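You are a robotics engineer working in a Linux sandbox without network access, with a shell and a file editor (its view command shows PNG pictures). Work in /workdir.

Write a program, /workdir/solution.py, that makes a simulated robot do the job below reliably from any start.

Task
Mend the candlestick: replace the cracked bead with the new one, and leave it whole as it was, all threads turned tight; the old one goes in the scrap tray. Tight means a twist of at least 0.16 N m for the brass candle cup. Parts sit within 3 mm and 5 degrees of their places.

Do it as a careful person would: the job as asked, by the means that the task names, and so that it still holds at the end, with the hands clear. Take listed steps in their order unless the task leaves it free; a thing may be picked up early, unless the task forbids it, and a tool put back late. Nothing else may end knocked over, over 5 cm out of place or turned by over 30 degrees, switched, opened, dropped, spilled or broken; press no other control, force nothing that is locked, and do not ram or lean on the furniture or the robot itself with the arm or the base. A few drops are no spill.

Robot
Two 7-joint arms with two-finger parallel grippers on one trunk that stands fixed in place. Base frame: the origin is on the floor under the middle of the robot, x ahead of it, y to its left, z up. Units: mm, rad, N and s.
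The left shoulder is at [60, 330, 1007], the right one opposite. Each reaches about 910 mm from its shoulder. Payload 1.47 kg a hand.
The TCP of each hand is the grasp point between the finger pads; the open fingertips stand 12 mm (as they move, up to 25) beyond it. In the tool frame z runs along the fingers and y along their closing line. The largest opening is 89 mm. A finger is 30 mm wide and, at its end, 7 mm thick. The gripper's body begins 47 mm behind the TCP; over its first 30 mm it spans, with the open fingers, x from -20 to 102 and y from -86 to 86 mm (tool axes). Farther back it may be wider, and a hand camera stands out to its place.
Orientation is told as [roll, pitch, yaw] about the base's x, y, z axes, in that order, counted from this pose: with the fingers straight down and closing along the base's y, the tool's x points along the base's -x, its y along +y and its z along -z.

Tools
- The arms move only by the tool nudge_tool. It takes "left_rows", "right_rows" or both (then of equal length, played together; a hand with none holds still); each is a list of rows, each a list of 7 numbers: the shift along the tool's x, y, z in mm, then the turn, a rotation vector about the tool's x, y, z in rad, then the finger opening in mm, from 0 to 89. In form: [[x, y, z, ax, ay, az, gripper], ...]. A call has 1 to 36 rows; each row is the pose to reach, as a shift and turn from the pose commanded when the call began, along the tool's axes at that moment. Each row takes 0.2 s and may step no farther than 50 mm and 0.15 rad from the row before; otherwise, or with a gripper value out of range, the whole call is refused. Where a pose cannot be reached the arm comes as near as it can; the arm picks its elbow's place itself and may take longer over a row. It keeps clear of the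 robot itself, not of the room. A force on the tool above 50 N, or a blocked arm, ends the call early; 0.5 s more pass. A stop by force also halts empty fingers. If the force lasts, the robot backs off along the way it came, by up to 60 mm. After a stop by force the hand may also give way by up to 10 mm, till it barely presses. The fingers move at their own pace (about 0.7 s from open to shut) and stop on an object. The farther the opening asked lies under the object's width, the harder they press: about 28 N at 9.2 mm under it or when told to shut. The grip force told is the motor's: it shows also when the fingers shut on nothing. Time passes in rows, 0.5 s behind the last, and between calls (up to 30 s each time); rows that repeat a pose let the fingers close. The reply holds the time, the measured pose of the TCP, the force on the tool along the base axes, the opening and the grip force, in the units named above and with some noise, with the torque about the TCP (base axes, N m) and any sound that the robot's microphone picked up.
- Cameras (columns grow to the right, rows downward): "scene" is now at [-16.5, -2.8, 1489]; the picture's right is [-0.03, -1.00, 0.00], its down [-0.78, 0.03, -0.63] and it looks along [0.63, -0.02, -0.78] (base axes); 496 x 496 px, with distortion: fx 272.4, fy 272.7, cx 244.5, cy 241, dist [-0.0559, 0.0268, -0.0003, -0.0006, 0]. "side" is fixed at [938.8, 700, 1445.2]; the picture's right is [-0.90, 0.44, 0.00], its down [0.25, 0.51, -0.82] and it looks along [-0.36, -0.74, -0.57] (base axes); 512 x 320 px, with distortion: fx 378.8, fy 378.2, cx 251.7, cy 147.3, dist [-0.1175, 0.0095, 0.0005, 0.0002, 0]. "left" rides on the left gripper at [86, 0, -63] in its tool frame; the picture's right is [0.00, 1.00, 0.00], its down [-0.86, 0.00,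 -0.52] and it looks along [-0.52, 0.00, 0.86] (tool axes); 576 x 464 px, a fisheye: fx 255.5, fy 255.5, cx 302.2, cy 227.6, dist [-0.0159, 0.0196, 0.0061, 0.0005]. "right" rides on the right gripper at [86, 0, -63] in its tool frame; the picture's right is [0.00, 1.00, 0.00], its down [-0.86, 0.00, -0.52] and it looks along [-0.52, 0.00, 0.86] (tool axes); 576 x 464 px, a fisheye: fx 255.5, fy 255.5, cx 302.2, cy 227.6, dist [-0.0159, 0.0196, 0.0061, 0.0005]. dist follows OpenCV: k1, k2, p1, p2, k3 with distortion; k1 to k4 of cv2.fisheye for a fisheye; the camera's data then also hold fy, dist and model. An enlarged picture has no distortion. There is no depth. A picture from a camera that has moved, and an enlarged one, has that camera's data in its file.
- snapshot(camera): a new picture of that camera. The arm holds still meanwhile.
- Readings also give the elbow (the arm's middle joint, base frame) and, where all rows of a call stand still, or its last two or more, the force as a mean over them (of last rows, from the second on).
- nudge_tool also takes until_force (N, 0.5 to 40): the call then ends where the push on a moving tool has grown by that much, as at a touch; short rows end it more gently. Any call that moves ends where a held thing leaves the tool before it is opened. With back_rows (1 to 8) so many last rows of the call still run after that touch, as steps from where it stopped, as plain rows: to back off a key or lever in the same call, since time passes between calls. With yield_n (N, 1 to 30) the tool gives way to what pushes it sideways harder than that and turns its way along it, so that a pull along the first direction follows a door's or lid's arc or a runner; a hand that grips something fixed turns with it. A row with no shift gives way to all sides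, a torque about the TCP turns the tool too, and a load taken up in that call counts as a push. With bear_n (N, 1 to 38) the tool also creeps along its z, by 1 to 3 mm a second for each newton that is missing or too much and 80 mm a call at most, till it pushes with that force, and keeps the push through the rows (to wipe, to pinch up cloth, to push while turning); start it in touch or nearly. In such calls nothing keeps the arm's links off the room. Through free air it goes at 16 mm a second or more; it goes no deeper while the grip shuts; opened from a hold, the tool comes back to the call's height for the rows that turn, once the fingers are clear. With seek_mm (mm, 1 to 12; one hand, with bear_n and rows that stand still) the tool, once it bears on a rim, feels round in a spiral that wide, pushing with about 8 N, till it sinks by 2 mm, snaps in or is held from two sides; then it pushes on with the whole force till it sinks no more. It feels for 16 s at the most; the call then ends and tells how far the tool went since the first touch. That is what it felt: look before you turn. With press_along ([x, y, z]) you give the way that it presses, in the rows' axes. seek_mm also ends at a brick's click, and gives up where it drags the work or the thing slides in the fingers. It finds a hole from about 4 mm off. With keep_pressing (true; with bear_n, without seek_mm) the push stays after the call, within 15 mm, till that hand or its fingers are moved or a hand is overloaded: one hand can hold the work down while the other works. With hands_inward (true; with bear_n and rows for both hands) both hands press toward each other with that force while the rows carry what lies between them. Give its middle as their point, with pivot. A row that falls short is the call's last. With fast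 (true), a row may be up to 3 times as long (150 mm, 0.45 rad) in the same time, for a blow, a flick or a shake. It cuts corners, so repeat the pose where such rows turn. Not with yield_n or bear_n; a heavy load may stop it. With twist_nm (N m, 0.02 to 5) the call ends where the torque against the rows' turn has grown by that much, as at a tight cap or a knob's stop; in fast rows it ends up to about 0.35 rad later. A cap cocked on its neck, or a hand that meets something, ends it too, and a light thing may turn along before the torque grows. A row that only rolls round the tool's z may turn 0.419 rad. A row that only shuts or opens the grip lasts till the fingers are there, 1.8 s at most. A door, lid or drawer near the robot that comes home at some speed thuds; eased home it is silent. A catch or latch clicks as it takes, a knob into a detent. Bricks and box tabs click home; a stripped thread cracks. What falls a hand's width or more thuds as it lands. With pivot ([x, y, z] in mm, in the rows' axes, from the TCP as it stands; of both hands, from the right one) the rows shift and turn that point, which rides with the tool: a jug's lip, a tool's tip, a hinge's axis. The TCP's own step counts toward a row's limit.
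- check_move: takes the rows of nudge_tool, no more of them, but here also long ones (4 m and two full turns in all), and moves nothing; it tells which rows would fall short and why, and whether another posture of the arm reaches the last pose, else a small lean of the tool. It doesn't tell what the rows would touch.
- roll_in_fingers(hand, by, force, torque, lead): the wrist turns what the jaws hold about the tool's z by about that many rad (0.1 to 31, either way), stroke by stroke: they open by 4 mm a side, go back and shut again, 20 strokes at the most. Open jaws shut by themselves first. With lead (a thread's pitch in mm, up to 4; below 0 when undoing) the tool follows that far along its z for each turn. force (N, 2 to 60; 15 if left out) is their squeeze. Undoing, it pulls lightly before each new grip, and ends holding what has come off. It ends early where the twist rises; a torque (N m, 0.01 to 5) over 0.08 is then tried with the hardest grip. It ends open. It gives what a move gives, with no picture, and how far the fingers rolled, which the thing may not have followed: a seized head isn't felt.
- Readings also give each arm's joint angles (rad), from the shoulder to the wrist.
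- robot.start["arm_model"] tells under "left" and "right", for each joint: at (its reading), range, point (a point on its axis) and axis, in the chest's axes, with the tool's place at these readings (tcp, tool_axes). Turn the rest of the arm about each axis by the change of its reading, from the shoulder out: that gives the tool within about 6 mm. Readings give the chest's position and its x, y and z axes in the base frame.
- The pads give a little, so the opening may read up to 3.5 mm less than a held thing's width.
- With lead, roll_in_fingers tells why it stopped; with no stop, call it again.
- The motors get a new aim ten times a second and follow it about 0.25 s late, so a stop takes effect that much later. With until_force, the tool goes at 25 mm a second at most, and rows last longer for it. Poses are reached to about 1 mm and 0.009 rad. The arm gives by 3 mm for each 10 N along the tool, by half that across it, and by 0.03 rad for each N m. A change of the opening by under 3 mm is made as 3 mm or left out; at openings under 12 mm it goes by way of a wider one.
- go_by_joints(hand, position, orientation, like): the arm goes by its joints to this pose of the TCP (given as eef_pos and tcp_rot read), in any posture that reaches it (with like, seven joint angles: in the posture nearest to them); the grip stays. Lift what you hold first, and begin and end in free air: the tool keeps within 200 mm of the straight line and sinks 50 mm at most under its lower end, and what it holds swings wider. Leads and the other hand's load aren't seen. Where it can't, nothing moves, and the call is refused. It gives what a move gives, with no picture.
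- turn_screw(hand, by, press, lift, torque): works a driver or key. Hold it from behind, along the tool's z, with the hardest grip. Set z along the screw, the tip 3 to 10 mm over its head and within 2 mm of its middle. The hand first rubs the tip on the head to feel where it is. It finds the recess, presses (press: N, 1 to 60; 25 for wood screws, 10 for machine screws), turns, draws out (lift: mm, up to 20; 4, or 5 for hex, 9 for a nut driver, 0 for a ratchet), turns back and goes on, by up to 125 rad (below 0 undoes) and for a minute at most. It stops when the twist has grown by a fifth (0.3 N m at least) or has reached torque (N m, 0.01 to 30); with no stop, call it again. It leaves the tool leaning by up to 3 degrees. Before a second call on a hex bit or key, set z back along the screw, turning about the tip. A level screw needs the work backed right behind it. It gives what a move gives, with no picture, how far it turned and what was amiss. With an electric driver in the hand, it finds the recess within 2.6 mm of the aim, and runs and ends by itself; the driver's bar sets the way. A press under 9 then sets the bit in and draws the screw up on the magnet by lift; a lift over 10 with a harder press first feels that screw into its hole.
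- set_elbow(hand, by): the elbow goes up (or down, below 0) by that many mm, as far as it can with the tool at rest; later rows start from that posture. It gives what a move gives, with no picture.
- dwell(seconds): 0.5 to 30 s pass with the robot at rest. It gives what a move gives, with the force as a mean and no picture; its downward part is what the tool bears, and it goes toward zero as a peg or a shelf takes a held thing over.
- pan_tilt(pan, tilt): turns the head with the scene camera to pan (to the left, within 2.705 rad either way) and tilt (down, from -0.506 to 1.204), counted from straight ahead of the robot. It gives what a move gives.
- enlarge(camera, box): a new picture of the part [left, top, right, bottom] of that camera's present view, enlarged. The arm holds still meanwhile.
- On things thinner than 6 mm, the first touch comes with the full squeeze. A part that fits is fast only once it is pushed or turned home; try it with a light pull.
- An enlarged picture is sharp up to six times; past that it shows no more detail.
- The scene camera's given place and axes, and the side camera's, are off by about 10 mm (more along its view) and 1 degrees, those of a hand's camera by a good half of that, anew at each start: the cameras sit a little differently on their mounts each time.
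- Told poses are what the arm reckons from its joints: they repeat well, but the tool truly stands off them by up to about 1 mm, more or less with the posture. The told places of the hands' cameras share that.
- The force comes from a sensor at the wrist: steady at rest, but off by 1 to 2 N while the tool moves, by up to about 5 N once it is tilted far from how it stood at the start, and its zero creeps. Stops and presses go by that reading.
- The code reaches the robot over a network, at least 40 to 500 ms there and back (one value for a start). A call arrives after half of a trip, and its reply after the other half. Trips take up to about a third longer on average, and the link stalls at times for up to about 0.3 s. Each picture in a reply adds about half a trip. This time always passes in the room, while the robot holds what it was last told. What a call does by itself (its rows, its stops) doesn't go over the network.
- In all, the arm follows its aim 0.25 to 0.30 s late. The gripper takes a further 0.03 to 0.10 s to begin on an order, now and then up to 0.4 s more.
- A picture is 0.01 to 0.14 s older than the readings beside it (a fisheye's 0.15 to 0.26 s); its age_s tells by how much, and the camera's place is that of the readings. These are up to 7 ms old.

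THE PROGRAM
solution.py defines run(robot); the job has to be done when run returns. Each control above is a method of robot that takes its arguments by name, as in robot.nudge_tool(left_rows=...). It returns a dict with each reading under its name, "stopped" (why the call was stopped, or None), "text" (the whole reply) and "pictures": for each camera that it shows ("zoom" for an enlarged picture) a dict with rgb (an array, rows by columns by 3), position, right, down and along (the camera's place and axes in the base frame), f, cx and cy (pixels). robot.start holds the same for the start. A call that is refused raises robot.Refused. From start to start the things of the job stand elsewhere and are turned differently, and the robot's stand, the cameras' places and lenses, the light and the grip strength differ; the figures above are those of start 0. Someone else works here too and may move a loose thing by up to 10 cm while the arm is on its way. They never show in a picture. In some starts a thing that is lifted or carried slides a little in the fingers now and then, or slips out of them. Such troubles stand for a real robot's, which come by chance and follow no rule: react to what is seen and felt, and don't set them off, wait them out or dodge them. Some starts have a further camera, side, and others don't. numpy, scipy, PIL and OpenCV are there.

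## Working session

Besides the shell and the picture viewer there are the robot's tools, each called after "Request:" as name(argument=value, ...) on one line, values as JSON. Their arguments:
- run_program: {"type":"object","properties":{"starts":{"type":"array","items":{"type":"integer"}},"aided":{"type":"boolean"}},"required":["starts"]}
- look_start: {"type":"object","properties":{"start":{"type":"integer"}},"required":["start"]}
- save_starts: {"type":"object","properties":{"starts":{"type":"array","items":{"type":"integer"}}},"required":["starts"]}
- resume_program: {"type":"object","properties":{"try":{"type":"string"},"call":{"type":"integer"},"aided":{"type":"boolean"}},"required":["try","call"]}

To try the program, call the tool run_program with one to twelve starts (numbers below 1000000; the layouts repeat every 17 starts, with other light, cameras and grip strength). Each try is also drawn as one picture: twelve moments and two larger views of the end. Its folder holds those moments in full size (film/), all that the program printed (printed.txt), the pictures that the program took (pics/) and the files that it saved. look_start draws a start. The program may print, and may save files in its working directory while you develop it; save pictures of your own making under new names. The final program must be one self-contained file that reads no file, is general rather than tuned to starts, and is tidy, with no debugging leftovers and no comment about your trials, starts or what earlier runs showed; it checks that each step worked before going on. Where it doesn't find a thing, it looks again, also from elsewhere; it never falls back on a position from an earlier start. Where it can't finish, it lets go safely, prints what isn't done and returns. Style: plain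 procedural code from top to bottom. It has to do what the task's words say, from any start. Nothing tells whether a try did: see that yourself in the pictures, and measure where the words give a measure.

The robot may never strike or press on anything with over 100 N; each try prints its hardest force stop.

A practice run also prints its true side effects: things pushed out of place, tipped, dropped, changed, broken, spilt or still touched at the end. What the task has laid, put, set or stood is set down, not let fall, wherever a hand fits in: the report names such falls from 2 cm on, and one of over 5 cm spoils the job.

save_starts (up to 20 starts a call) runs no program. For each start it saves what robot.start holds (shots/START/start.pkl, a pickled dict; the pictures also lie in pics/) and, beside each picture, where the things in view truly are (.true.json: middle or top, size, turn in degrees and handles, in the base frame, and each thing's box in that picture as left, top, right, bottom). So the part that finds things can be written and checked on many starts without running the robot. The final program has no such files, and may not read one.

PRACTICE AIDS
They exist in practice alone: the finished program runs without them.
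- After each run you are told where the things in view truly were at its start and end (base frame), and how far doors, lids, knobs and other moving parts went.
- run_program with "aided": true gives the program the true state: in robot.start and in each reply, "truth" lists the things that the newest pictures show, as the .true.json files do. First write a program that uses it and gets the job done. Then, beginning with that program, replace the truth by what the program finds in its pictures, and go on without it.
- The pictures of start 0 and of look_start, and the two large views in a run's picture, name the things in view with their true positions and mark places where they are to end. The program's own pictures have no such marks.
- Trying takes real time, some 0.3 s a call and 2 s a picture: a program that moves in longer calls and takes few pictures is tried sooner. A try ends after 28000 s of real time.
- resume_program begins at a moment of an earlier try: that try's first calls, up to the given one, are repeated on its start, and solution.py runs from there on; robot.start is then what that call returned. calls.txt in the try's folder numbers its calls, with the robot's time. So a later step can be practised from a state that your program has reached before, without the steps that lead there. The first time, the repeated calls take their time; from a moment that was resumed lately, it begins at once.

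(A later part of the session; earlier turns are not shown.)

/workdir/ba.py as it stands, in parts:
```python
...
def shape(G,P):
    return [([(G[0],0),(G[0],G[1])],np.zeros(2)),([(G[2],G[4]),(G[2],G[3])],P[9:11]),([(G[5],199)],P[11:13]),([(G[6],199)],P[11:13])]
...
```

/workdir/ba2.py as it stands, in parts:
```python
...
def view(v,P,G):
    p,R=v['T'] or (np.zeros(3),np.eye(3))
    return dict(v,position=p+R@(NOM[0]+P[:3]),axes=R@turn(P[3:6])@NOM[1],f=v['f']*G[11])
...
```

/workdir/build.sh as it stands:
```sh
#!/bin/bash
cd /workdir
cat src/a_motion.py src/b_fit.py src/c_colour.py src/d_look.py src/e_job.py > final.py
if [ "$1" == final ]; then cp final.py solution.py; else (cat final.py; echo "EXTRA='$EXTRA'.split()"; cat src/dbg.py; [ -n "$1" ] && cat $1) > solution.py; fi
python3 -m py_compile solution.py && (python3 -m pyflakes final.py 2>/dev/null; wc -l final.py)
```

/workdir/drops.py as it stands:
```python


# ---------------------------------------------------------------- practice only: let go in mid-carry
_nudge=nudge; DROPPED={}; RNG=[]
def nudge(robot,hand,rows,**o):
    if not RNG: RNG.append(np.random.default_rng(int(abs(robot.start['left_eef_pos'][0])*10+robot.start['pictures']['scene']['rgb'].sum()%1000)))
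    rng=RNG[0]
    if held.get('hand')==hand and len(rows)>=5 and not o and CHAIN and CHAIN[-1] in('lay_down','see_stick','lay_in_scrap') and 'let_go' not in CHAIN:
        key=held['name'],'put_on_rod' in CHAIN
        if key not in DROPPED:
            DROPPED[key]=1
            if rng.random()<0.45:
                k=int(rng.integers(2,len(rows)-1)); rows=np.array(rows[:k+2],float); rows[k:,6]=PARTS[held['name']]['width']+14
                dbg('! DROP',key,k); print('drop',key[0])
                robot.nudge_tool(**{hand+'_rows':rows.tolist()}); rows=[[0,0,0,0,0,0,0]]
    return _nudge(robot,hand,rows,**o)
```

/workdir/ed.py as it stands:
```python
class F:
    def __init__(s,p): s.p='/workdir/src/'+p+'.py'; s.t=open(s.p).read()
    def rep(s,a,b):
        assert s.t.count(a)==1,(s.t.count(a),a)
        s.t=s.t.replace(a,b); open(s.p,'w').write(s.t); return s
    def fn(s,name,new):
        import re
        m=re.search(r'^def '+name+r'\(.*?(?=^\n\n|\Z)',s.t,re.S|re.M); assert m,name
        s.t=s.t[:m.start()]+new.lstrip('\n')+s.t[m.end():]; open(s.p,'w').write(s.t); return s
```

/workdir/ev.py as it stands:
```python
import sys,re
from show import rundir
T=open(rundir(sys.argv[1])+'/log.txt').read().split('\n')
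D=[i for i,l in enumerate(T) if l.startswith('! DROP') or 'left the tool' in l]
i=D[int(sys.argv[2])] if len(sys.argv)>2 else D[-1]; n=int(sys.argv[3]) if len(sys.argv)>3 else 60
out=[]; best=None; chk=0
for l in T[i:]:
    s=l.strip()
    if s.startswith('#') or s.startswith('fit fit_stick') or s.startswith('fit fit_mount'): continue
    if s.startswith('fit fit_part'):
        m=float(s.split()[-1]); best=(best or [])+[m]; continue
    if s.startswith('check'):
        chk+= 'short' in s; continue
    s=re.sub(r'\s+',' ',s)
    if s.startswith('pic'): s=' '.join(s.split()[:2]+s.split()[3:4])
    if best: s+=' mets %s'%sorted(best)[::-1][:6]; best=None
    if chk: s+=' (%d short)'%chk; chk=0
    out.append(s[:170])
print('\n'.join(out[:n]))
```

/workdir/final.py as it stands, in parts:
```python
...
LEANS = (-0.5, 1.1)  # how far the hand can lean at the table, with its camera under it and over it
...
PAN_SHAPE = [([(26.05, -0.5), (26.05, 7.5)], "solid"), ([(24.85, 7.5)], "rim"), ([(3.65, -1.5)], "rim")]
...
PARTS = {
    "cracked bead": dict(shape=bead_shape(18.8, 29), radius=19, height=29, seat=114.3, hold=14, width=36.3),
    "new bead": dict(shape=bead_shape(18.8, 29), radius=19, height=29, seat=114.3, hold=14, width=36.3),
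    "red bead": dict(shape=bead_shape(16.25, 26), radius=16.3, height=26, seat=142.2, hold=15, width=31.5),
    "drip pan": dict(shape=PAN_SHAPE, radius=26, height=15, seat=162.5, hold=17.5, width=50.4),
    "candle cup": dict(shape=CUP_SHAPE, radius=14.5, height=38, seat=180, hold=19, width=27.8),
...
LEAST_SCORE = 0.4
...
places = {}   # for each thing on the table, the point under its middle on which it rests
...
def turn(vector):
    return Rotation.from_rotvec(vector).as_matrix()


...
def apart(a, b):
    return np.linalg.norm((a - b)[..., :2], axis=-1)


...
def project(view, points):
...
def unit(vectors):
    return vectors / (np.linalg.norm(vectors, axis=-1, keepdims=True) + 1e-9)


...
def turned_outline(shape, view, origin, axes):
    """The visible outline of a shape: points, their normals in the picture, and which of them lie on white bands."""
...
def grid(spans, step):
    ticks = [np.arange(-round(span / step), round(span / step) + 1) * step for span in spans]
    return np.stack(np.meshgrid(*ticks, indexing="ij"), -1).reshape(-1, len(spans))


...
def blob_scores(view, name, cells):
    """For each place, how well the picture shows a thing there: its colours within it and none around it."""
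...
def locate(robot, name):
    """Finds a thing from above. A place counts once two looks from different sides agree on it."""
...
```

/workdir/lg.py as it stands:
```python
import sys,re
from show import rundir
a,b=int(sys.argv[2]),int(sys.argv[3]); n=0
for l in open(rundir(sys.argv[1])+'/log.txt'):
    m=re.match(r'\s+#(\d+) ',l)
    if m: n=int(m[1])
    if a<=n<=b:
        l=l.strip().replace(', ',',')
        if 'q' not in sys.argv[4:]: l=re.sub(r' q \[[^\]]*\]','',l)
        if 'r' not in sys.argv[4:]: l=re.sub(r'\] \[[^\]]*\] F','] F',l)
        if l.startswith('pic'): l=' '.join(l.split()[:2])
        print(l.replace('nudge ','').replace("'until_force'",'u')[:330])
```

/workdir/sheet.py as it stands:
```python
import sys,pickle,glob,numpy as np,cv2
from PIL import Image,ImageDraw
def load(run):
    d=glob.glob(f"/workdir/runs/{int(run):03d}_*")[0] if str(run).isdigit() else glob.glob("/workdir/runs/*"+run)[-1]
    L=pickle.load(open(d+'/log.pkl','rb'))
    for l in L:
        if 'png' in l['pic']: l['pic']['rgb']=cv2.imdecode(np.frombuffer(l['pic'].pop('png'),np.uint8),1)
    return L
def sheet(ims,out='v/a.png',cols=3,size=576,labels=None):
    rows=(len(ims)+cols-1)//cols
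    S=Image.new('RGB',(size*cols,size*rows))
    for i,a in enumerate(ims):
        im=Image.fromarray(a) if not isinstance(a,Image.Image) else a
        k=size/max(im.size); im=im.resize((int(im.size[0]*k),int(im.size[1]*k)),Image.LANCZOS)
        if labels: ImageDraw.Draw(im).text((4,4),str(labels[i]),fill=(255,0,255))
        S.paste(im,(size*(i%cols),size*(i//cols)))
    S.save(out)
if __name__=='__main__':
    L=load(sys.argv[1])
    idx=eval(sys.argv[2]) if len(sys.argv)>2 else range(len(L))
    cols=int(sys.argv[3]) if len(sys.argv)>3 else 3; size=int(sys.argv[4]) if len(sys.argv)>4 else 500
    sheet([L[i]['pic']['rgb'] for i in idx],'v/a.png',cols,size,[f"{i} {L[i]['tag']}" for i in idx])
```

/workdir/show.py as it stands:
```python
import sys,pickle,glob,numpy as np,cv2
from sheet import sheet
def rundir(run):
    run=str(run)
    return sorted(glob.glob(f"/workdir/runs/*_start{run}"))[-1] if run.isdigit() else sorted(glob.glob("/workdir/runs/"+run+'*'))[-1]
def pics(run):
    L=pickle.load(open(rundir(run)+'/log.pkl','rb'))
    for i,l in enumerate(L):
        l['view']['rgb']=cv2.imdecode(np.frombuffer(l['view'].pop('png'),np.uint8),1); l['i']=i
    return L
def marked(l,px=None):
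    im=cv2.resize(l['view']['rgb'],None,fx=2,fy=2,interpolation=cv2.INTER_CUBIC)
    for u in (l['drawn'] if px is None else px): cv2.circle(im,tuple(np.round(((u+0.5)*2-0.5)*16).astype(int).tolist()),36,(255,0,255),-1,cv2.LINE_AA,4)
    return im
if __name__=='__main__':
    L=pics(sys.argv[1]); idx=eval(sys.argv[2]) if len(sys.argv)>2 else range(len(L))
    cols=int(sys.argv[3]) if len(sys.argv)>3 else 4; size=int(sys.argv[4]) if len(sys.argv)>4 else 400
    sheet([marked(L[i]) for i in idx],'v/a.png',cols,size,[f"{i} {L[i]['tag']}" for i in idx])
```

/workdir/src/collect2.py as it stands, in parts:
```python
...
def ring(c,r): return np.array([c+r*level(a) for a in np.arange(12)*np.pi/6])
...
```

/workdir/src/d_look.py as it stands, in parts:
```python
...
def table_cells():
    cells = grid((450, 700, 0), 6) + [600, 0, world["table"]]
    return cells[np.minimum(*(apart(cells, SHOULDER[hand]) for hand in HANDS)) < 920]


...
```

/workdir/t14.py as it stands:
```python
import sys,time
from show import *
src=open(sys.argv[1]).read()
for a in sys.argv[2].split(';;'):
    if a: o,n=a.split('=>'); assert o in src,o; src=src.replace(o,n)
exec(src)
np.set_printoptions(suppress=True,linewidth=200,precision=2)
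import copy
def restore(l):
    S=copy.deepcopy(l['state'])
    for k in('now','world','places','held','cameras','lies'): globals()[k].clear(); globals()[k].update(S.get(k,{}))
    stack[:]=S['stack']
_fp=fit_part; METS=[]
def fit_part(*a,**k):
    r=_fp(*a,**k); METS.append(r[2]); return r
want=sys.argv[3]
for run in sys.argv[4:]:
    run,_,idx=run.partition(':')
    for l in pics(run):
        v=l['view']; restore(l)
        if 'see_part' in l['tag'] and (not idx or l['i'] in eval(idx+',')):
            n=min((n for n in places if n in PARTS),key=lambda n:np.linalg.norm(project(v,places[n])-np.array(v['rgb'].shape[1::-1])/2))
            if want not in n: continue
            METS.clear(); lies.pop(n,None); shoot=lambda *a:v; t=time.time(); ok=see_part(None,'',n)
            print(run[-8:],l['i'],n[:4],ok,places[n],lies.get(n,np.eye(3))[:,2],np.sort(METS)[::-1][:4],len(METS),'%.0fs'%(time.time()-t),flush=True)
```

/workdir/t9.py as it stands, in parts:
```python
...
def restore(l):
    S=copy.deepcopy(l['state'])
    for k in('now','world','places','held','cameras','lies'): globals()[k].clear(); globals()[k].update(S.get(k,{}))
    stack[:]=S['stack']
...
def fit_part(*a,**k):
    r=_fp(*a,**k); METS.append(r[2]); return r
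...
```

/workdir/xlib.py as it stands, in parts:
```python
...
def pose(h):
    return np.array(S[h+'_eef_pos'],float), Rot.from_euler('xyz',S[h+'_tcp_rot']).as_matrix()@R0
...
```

```bash
cd /workdir && export OMP_NUM_THREADS=1 && for s in 35 37 38 39; do grep -A1 "^! DROP" runs/029_start$s/log.txt | grep -v '^--' | paste - - | sed 's/ F \[.*//' | tr -s ' \t' ' ' | cut -c1-130; echo; done; python3 ev.py 38 -1 28; echo; python3 ev.py 39 -1 45
```

```text
! DROP ('candle cup', False) 14 #81 nudge l t220.2 [537.6, 18.6, 974.2] [-0.003, 0.002, 2.795]
! DROP ('red bead', False) 12 #128 nudge l t321.1 [454.3, 30.4, 837.6] [0.0, -0.005, 0.578]

! DROP ('candle cup', False) 12 #79 nudge r t213.8 [379.1, -46.5, 846.8] [-0.002, -0.005, -0.911]
! DROP ('drip pan', False) 6 #111 nudge r t282.2 [414.9, -237.1, 906.8] [0.0, 0.0, -1.845]
! DROP ('red bead', True) 4 #198 nudge r t462.6 [470.5, -208.5, 801.7] [-0.007, 0.007, 2.378]

! DROP ('drip pan', False) 3 #88 nudge r t224.7 [500.0, -197.7, 962.2] [-0.002, -0.002, -1.763]

! DROP ('candle cup', False) 19 #77 nudge l t206.3 [536.3, 41.1, 849.1] [0.0, 0.009, -2.782]
! DROP ('drip pan', False) 15 #117 nudge l t305.0 [562.5, 20.7, 835.2] [-0.005, -0.002, 2.587]
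! DROP ('red bead', False) 12 #144 nudge l t359.1 [514.2, 58.2, 837.7] [-0.004, 0.001, 1.518]
! DROP ('cracked bead', False) 7 #177 nudge l t429.4 [638.5, 85.6, 915.4] [-0.002, 0.003, -2.689]
! DROP ('new bead', False) 8 #212 nudge l t499.8 [736.8, 84.1, 870.7] [0.0, 0.506, 2.573]
! DROP ('red bead', True) 8 #248 nudge l t573.6 [481.6, 11.5, 965.1] [-0.002, 0.002, -2.316]
! DROP ('drip pan', True) 16 #291 nudge l t659.2 [571.4, 146.5, 961.7] [-0.004, 0.01, 2.594]

! DROP ('drip pan', False) 3
! lay_down Lost('the drip pan has slipped out of the fingers')
> recover ['drip pan'] #89
pic 11 right
height drip pan None mets [0.24, 0.22, 0.16]
> locate ['drip pan'] #92
pic 12 right
blob 12 drip pan [[640.0, -117.0, 740.0]] 0.51
pic 13 right
blob 13 drip pan [[660.0, -117.0, 740.0]] 0.99
pic 14 right
blob 14 drip pan [[660.0, -115.0, 740.0]] 1.0
> pick_up ['drip pan'] #99
plan ('right', array([ 659.7 , -115.3 , 764.66, 0.34, 0. , 0. ]))
pic 15 right
blob 15 drip pan [[662.0, -115.0, 740.0]] 1.0
part drip pan False [ 659.7 -115.3 739.66] [0. 0. 1.] mets [0.52, 0.51, 0.51, 0.5, 0.43, 0.4]
> locate ['drip pan'] #101
pic 16 right
blob 16 drip pan [[658.0, -114.0, 740.0]] 1.0
plan ('right', array([ 657.7 , -114.3 , 764.66, 1.85, 0. , 0. ]))
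pic 17 right
blob 17 drip pan [[658.0, -113.0, 740.0]] 1.0
part drip pan True [ 657.69 -112.77 738.66] [-0.02 0.09 1. ] mets [0.63, 0.63, 0.53, 0.45, 0.43, 0.43]
plan ('right', array([ 656.87, -109.88, 763.63, 1.85, 0. , 0. ]))
pic 18 right
blob 18 drip pan [[658.0, -113.0, 740.0]] 1.0
part drip pan True [ 657.74 -112.51 738.66] [-0.01 0.08 1. ] mets [0.61, 0.59, 0.55, 0.49, 0.43, 0.41]

! DROP ('drip pan', True) 16
! see_stick Lost('the drip pan has slipped out of the fingers')
! put_on_rod Lost('the drip pan has slipped out of the fingers')
> recover ['drip pan'] #292
pic 55 left
height drip pan None mets [0.26, 0.24, 0.23]
> locate ['drip pan'] #295
pic 56 left
blob 56 drip pan [] 0.03
pic 57 left
blob 57 drip pan [] 0.02
pic 58 left
blob 58 drip pan [] 0.02
pic 59 scene
pic 60 scene
blob 60 drip pan [[771.0, -192.0, 740.0], [717.0, -180.0, 740.0]] 0.65
pic 61 right
blob 61 drip pan [[697.0, -186.0, 740.0]] 0.78
pic 62 right
blob 62 drip pan [[689.0, -162.0, 740.0]] 0.44
pic 63 right
blob 63 drip pan [[679.0, -186.0, 740.0]] 0.72
pic 64 right
blob 64 drip pan [[697.0, -190.0, 740.0]] 0.74
pic 65 right
blob 65 drip pan [[689.0, -163.0, 740.0]] 0.45
pic 66 right
blob 66 drip pan [[682.0, -183.0, 740.0]] 0.7
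pic 67 scene
pic 68 scene
blob 68 drip pan [] 0.13
pic 69 scene
pic 70 scene
blob 70 drip pan [[724.0, -182.0, 740.0], [776.0, -184.0, 740.0]] 0.65
pic 71 right
blob 71 drip pan [[698.0, -190.0, 740.0]] 0.74
pic 72 right
blob 72 drip pan [[686.0, -161.0, 740.0]] 0.45
pic 73 right
blob 73 drip pan [[681.0, -185.0, 740.0]] 0.74
pic 74 right
blob 74 drip pan [[696.0, -187.0, 740.0]] 0.75
pic 75 right
blob 75 drip pan [[688.0, -164.0, 740.0]] 0.45
pic 76 right
```

```bash
cd /workdir && export OMP_NUM_THREADS=1 && python3 - <<'EOF'
from show import *
ims=[];tags=[]
for run,idx in (('38',[14,15,17]),('39',[55,60,61])):
    L=pics(run)
    for i in idx: ims.append(marked(L[i],[])); tags.append(f"{run} {i}")
sheet(ims,'v/a.png',3,500,tags)
EOF
python3 ev.py 39 -1 400 | grep -v "^pic\|^blob" | tail -22 | cut -c1-140; python3 ev.py 38 -1 400 | grep -v "^pic\|^blob" | tail -5; python3 lg.py 38 108 116 | grep "^#" | cut -c1-140
```

```text
plan ('right', array([ 755. , -252. , 765.26, 1.61, 0. , 0. ]))
part drip pan False [ 755. -252. 740.26] [0. 0. 1.]
> locate ['drip pan'] #443
plan ('right', array([ 788.72, -292.91, 765.67, 0.65, 0.06, -0.08]))
part drip pan False [ 786.14 -294.86 740.26] [0. 0. 1.] mets [0.28, 0.27, 0.26, 0.26, 0.26, 0.24]
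> locate ['drip pan'] #467
plan ('right', array([ 838.77, -321.66, 767.72, 0.01, 0. , -0.3 ]))
part drip pan False [ 833.43 -321.71 740.26] [0. 0. 1.] mets [0.15, 0.15, 0.15, 0.14, 0.14, 0.13]
> locate ['drip pan'] #514
plan ('right', array([ 871.91, -316.77, 768.79, -0.28, -0.14, -0.48]))
part drip pan False [ 872. -316.8 740.26] [0. 0. 1.] mets [0.26, 0.23, 0.21, 0.2, 0.2, 0.2]
> locate ['drip pan'] #541
plan ('right', array([ 878.56, -327.11, 768.99, 0.61, 0.4 , -0.58]))
part drip pan False [ 881.44 -325.11 740.26] [0. 0. 1.] mets [0.35, 0.31, 0.3, 0.29, 0.26, 0.26]
> locate ['drip pan'] #563
plan ('right', array([ 904.06, -347.1 , 765.95, 0.59, 0.61, -0.92]))
part drip pan False [ 913.63 -340.73 740.26] [0. 0. 1.] mets [0.25, 0.24, 0.19, 0.18, 0.18, 0.17]
> locate ['drip pan'] #572
! plan_grasp Trouble('no hand can get at the drip pan')
! pick_up Trouble('no hand can get at the drip pan')
> let_go [] #579

part drip pan True [ 659.13 -119.37 738.66] [0.06 0. 1. ] mets [0.63, 0.62, 0.61, 0.58, 0.45, 0.44]
plan ('right', array([ 659.13, -119.37, 763.64, -1.46, 0. , 0. ]))
! pick_up Trouble('the drip pan could not be picked up')
> let_go [] #138

#108 r t263.3 [656.7,-110.3,808.6] F [-0.1,-0.6,0.1] T [0.1,-0.03,0.0] w 67.2 g 0.1
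#109 r t264.8 [657.3,-109.1,822.9] F [-0.1,-0.5,0.1] T [0.08,-0.02,0.0] w 59.9 g 0.0
#111 r t271.6 [658.2,-112.9,823.9] F [-0.2,-0.5,0.3] T [0.09,-0.04,0.0] w 59.9 g 0.1
#113 r t274.6 [661.6,-118.2,798.3] F [-0.2,-0.4,0.4] T [0.08,-0.03,0.01] w 67.2 g 0.0
#114 r t277.2 [662.6,-117.0,771.1] F [-0.9,-0.9,1.8] T [0.13,-0.04,0.02] w 67.2 g 0.0 {u: 5} ["stopped in row 10 (right hand): the force on 
#115 r t278.7 [661.7,-117.7,808.6] F [0.0,-0.4,0.2] T [0.07,0.0,-0.01] w 67.2 g 0.2
#116 r t280.2 [661.9,-116.6,823.1] F [-0.2,-0.6,0.1] T [0.11,-0.04,0.0] w 59.9 g 0.0
```

View /workdir/v/a.png

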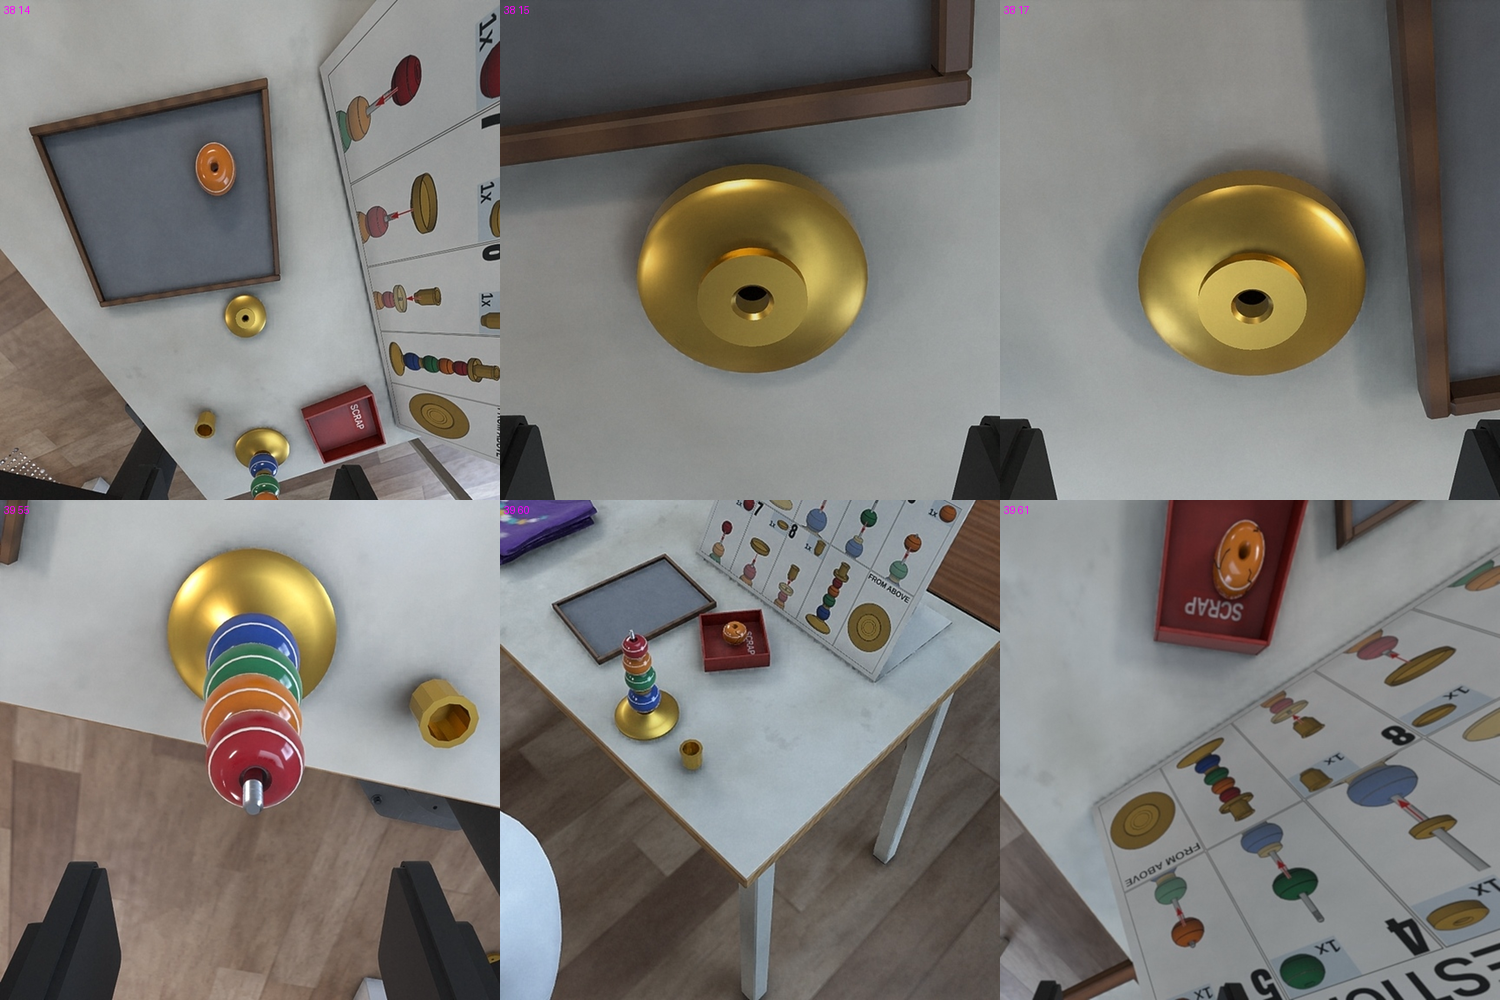

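```bash
cd /workdir && python3 - <<'EOF'
import re,glob,collections,numpy as np
S=collections.defaultdict(list)
for d in sorted(glob.glob('runs/02[5-9]*')):
    T=open(d+'/log.txt').read().split('\n'); tag={}
    for n,l in enumerate(T):
        m=re.match(r'\s+pic (\d+) #\d+ (\w+) (\S*)',l)
        if m: tag[m[1]]=('hand' if m[2] in('left','right') else m[2],m[3].split('>')[-1])
        m=re.match(r'\s+blob (\d+) (.*?) (\[.*\]) (\S+)$',l)
        if m and m[3]!='[]' and not(d.endswith('029_start39') and int(m[1])>55): S[(m[2],*tag[m[1]])].append((float(m[4]),d[5:8]+d[14:]+':'+m[1]))
for k in sorted(S): v=sorted(S[k]); print(k,len(v),'median',v[len(v)//2][0],v[:4])
EOF
```

```text
('candle cup', 'hand', 'locate') 17 median 1.0 [(0.85, '02935:9'), (0.9, '02939:10'), (0.91, '02835:9'), (0.96, '02835:14')]
('candle cup', 'hand', 'see_part') 49 median 0.94 [(0.81, '02935:14'), (0.84, '02714:34'), (0.86, '02714:9'), (0.87, '0253:10')]
('candlestick', 'hand', 'locate') 30 median 0.48 [(0.41, '0253:3'), (0.41, '0266:3'), (0.41, '0278:3'), (0.42, '0265:3')]
('candlestick', 'scene', 'survey') 22 median 0.57 [(0.5, '02711:1'), (0.51, '0267:1'), (0.52, '02937:1'), (0.53, '02714:1')]
('cracked bead', 'hand', 'lay_in_scrap') 18 median 0.98 [(0.94, '02937:29'), (0.95, '0253:20'), (0.96, '0262:19'), (0.96, '0266:21')]
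('cracked bead', 'hand', 'locate') 2 median 0.96 [(0.96, '02939:31'), (0.96, '02939:32')]
('cracked bead', 'hand', 'see_part') 1 median 0.9 [(0.9, '02939:34')]
('drip pan', 'hand', 'locate') 13 median 1.0 [(0.51, '02938:12'), (0.91, '02838:13'), (0.93, '02838:12'), (0.97, '02937:19')]
('drip pan', 'hand', 'see_part') 48 median 1.0 [(0.91, '0253:13'), (0.96, '0262:12'), (0.97, '0267:12'), (0.99, '0266:14')]
('new bead', 'hand', 'locate') 30 median 0.99 [(0.95, '0267:24'), (0.96, '02939:41'), (0.97, '0265:21'), (0.97, '02939:42')]
('new bead', 'hand', 'see_part') 44 median 0.99 [(0.91, '02835:37'), (0.96, '0259:25'), (0.96, '0265:22'), (0.96, '02713:24')]
('new bead', 'scene', 'survey') 22 median 0.98 [(0.91, '0266:1'), (0.91, '0267:1'), (0.92, '02716:1'), (0.94, '0253:1')]
('red bead', 'hand', 'locate') 24 median 0.88 [(0.52, '02937:53'), (0.54, '02937:45'), (0.55, '02937:50'), (0.57, '02937:42')]
('red bead', 'hand', 'see_part') 42 median 0.98 [(0.9, '02835:40'), (0.93, '02710:15'), (0.93, '02939:27'), (0.94, '0266:17')]
('red bead', 'scene', 'locate') 3 median 0.73 [(0.49, '02937:57'), (0.73, '02937:41'), (0.73, '02937:49')]
('red bead', 'side', 'locate') 1 median 0.63 [(0.63, '02935:29')]
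('scrap tray', 'hand', 'lay_in_scrap') 18 median 0.92 [(0.8, '02937:28'), (0.87, '0253:19'), (0.88, '02714:18'), (0.88, '02715:19')]
('scrap tray', 'hand', 'locate') 20 median 0.93 [(0.8, '0267:16'), (0.85, '02835:25'), (0.88, '0265:17'), (0.89, '02937:26')]
('scrap tray', 'scene', 'survey') 22 median 0.92 [(0.63, '02838:1'), (0.63, '02938:1'), (0.75, '0267:1'), (0.87, '02713:1')]
```

```bash
cd /workdir && export OMP_NUM_THREADS=1 && cat > t15.py <<'EOF'
import sys,glob
sys.argv=[sys.argv[0],sys.argv[1]]
exec(open('t9.py').read())
TR={0:(513,20),1:(562,90),2:(467,-28),3:(376,-156),4:(459,-217),5:(572,146),6:(512,-75),7:(476,17),8:(472,-220),9:(678,-79),10:(627,-62),11:(404,-35),12:(514,-60),13:(475,-90),14:(422,-71),15:(513,-14),16:(546,35)}
H=[];S=[];ims=[]
for d in sorted(glob.glob('runs/02[5-7]*')):
    t=np.array([*TR[int(d.split('start')[1])%17],740.])
    for l in pics(d[5:])[:6]:
        restore(l); v=l['view']
        if v['camera']=='scene' and l['i']==1: cells=table_cells(); out=S
        elif l['tag'].endswith('survey>locate') and v['camera']!='scene': cells=t+grid((200,200,0),5); out=H
        else: continue
        s=blob_scores(v,'candlestick',cells); near=apart(cells,t)<40
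        out.append((s[near].max(),s[~near].max(),apart(cells[near][s[near].argmax()],t)))
        if out is H and s[near].max()<.43: ims.append(v['rgb'])
for X in (H,S): X=np.array(X); print('true',np.sort(X[:,0])[:6],np.median(X[:,0]),'false',np.sort(X[:,1])[-4:],'err',X[:,2].max())
if ims: sheet(ims[:3],'v/a.png',3,500)
EOF
python3 t15.py ""; python3 t15.py '[("brass", 4, 42, 58, True), ("blue", 38, 15, 32, False), ("green", 84, 14, 29, False)]=>[("brass", 4, 42, 58, True)]'
```

```text
true [0.37 0.38 0.4  0.41 0.42 0.42] 0.4666963666677475 false [0.28 0.28 0.29 0.3 ] err 11.180339887498949
true [0.48 0.5  0.5  0.52 0.53 0.53] 0.5378103256225586 false [0.28 0.28 0.36 0.43] err 28.160255680657446
true [0.53 0.54 0.54 0.55 0.55 0.55] 0.6242529153823853 false [0.8  0.83 0.84 0.86] err 11.180339887498949
true [0.65 0.67 0.68 0.68 0.7  0.71] 0.7275710701942444 false [0.81 0.81 0.82 0.82] err 22.80350850198276
```

```bash
cd /workdir && export OMP_NUM_THREADS=1 && python3 t15.py 'return np.mean(scores, 0)=>return np.prod(np.maximum(scores, 0), 0) ** (1 / len(scores))'; python3 t15.py 'return np.mean(scores, 0)=>return np.prod(np.maximum(scores, 0), 0) ** (1 / len(scores));("blue", 38, 15, 32, False), ("green", 84, 14, 29, False)=>("blue", 34, 20, 34, False), ("green", 78, 18, 31, False)'
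```

```text
true [0.36 0.37 0.39 0.4  0.4  0.4 ] 0.44908885657787323 false [0.22 0.22 0.25 0.3 ] err 11.180339887498949
true [0.46 0.49 0.49 0.51 0.52 0.52] 0.5283053815364838 false [0.25 0.27 0.35 0.42] err 28.160255680657446
true [0.27 0.29 0.3  0.31 0.33 0.34] 0.3632578104734421 false [0.16 0.17 0.2  0.22] err 20.615528128088304
true [0.39 0.39 0.42 0.44 0.44 0.45] 0.4547848552465439 false [0.21 0.23 0.32 0.37] err 27.784887978899608
```

```bash
cd /workdir && export OMP_NUM_THREADS=1 && cat > p1.py <<'EOF'
from ed import F
A=F('a_motion')
A.rep('LEAST_SCORE = 0.4\n','')
A.rep('''([(24.85, 7.5)], "rim"), ([(3.65, -1.5)], "rim")]''','''([(24.85, 7.5)], "rim"), ([(3.65, -1.5)], "rim"),
             ([(11.3, -7.5)], "sole"), ([(4.4, -7.5)], "sole")]''')
A.rep('''"""Shapes are lists of turned bodies from the bottom up, each with its (radius, height) profile and its kind."""''',
 '''"""A shape lists turned bodies, each with its (radius, height) profile and its kind; solids hide those before them."""''')
A.rep('step=20 if loaded else 30, rest=3)','step=12 if loaded else 30, rest=3)')
B=F('b_fit')
B.rep('''        if kind == "rim":
            shown &= unit(view["position"] - ring.mean(0)) @ axes[:, 2] > 0.2
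''','''        if kind in ("rim", "sole"):
            shown &= unit(view["position"] - ring.mean(0)) @ axes[:, 2] * (1 if kind == "rim" else -1) > 0.2
''')
F('c_colour').rep('scores.max() > LEAST_SCORE:','scores.max() > (0.3 if name == "candlestick" else 0.4):')
F('d_look').rep('"drip pan": (0, 0.3)}','"drip pan": (0, np.pi, 0.3, np.pi - 0.3)}')
E=F('e_job')
E.rep('''    lean = np.clip(upright, *LEANS)
    if np.hypot(upright - lean, up[1]) > 0.25:
''','''    most, tips_back = (1.3, 1.4) if name == "drip pan" else (LEANS[1], 0.25)
    lean = np.clip(upright, LEANS[0], most)
    if np.hypot(upright - lean, up[1]) > tips_back:
''')
E.rep('''one that stands it upright, else that with which it was taken.''','''one from which it tips upright, else that with which it was taken.''')
E.rep('''        if not seen:
            locate(robot, name)
            if apart(places[name], pose[:3]) < 25:
                failed.append(pose[3])
''','''        if not seen:
            failed.append(pose[3])
            if len(failed) > 4:
                break
            if len(failed) == 2:
                del places[name]
            locate(robot, name)
''')
EOF
python3 p1.py; ./build.sh drops.py; python3 t14.py final.py "" "" 029_start38:15,17,18 ; python3 t14.py final.py "" pan 027_start10 027_start11 027_start8
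```

```text
1385 final.py
_start38 15 drip True [ 658.58 -116.32  739.06] [-0.01  0.   -1.  ] [0.81 0.56 0.54 0.52] 13 2s
_start38 17 drip True [ 658.83 -116.27  739.26] [-0. -0. -1.] [0.76 0.7  0.65 0.65] 13 2s
_start38 18 drip True [ 658.96 -116.46  739.16] [ 0. -0. -1.] [0.75 0.68 0.57 0.57] 13 2s
_start10 12 drip True [543.18  63.77 739.91] [ 0. -0.  1.] [0.96] 1 0s
_start10 35 drip True [542.69  63.6  739.96] [-0.  0.  1.] [0.92] 1 0s
_start11 12 drip True [333.54  64.81 738.9 ] [0. 0. 1.] [0.97] 1 0s
_start11 31 drip True [333.27  65.14 738.91] [ 0. -0.  1.] [0.97] 1 0s
7_start8 12 drip True [ 667.56 -193.8   738.99] [0. 0. 1.] [0.94] 1 0s
7_start8 30 drip True [ 667.59 -193.63  739.46] [ 0. -0.  1.] [0.95] 1 0s
```

```bash
cd /workdir && export OMP_NUM_THREADS=1 && cat > t13.py <<'EOF'
import sys
sys.argv=[sys.argv[0],""]
exec(open('t9.py').read())
L=pics('029_start38'); n='drip pan'
for rb in (11.3,11.8,12.3):
  for rh in (3.65,4.4,4.8):
    PARTS[n]['shape']=PAN_SHAPE[:3]+[([(rb,-7.5)],'sole'),([(rh,-7.5)],'sole')]; out=[]
    for i in (15,17,18):
        l=L[i]; v=l['view']; restore(l)
        m,ax,met=fit_part(v,n,np.array([658.7,-116.3,747]),turn([np.pi,0,0]),grid((9,9,6),1.5),[5,5,4,.1,.1,.2]); out.append((round(m[2],1),round(met,2)))
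    print(rb,rh,np.array(out).ravel())
im=marked(l,project(v,turned_outline(PARTS[n]['shape'],v,m,ax)[0])); h=im.shape[0]
cv2.imwrite('v/a.png',cv2.resize(im[h//4:4*h//5,h//4:4*h//5,::-1],(640,640)))
EOF
python3 t13.py
```

```text
11.3 3.65 [745.8    0.83 745.9    0.86 745.8    0.86]
11.3 4.4 [747.     0.71 746.7    0.76 746.7    0.76]
11.3 4.8 [747.1    0.73 747.     0.76 746.9    0.74]
11.8 3.65 [746.6    0.97 746.5    0.95 746.5    0.95]
11.8 4.4 [746.9    0.97 746.7    0.97 746.6    0.97]
11.8 4.8 [747.     0.97 747.     0.97 746.9    0.97]
12.3 3.65 [746.4    0.94 746.3    0.95 746.2    0.95]
12.3 4.4 [747.1    0.95 746.8    0.96 746.7    0.99]
12.3 4.8 [747.     0.95 747.     0.97 746.9    0.97]
```

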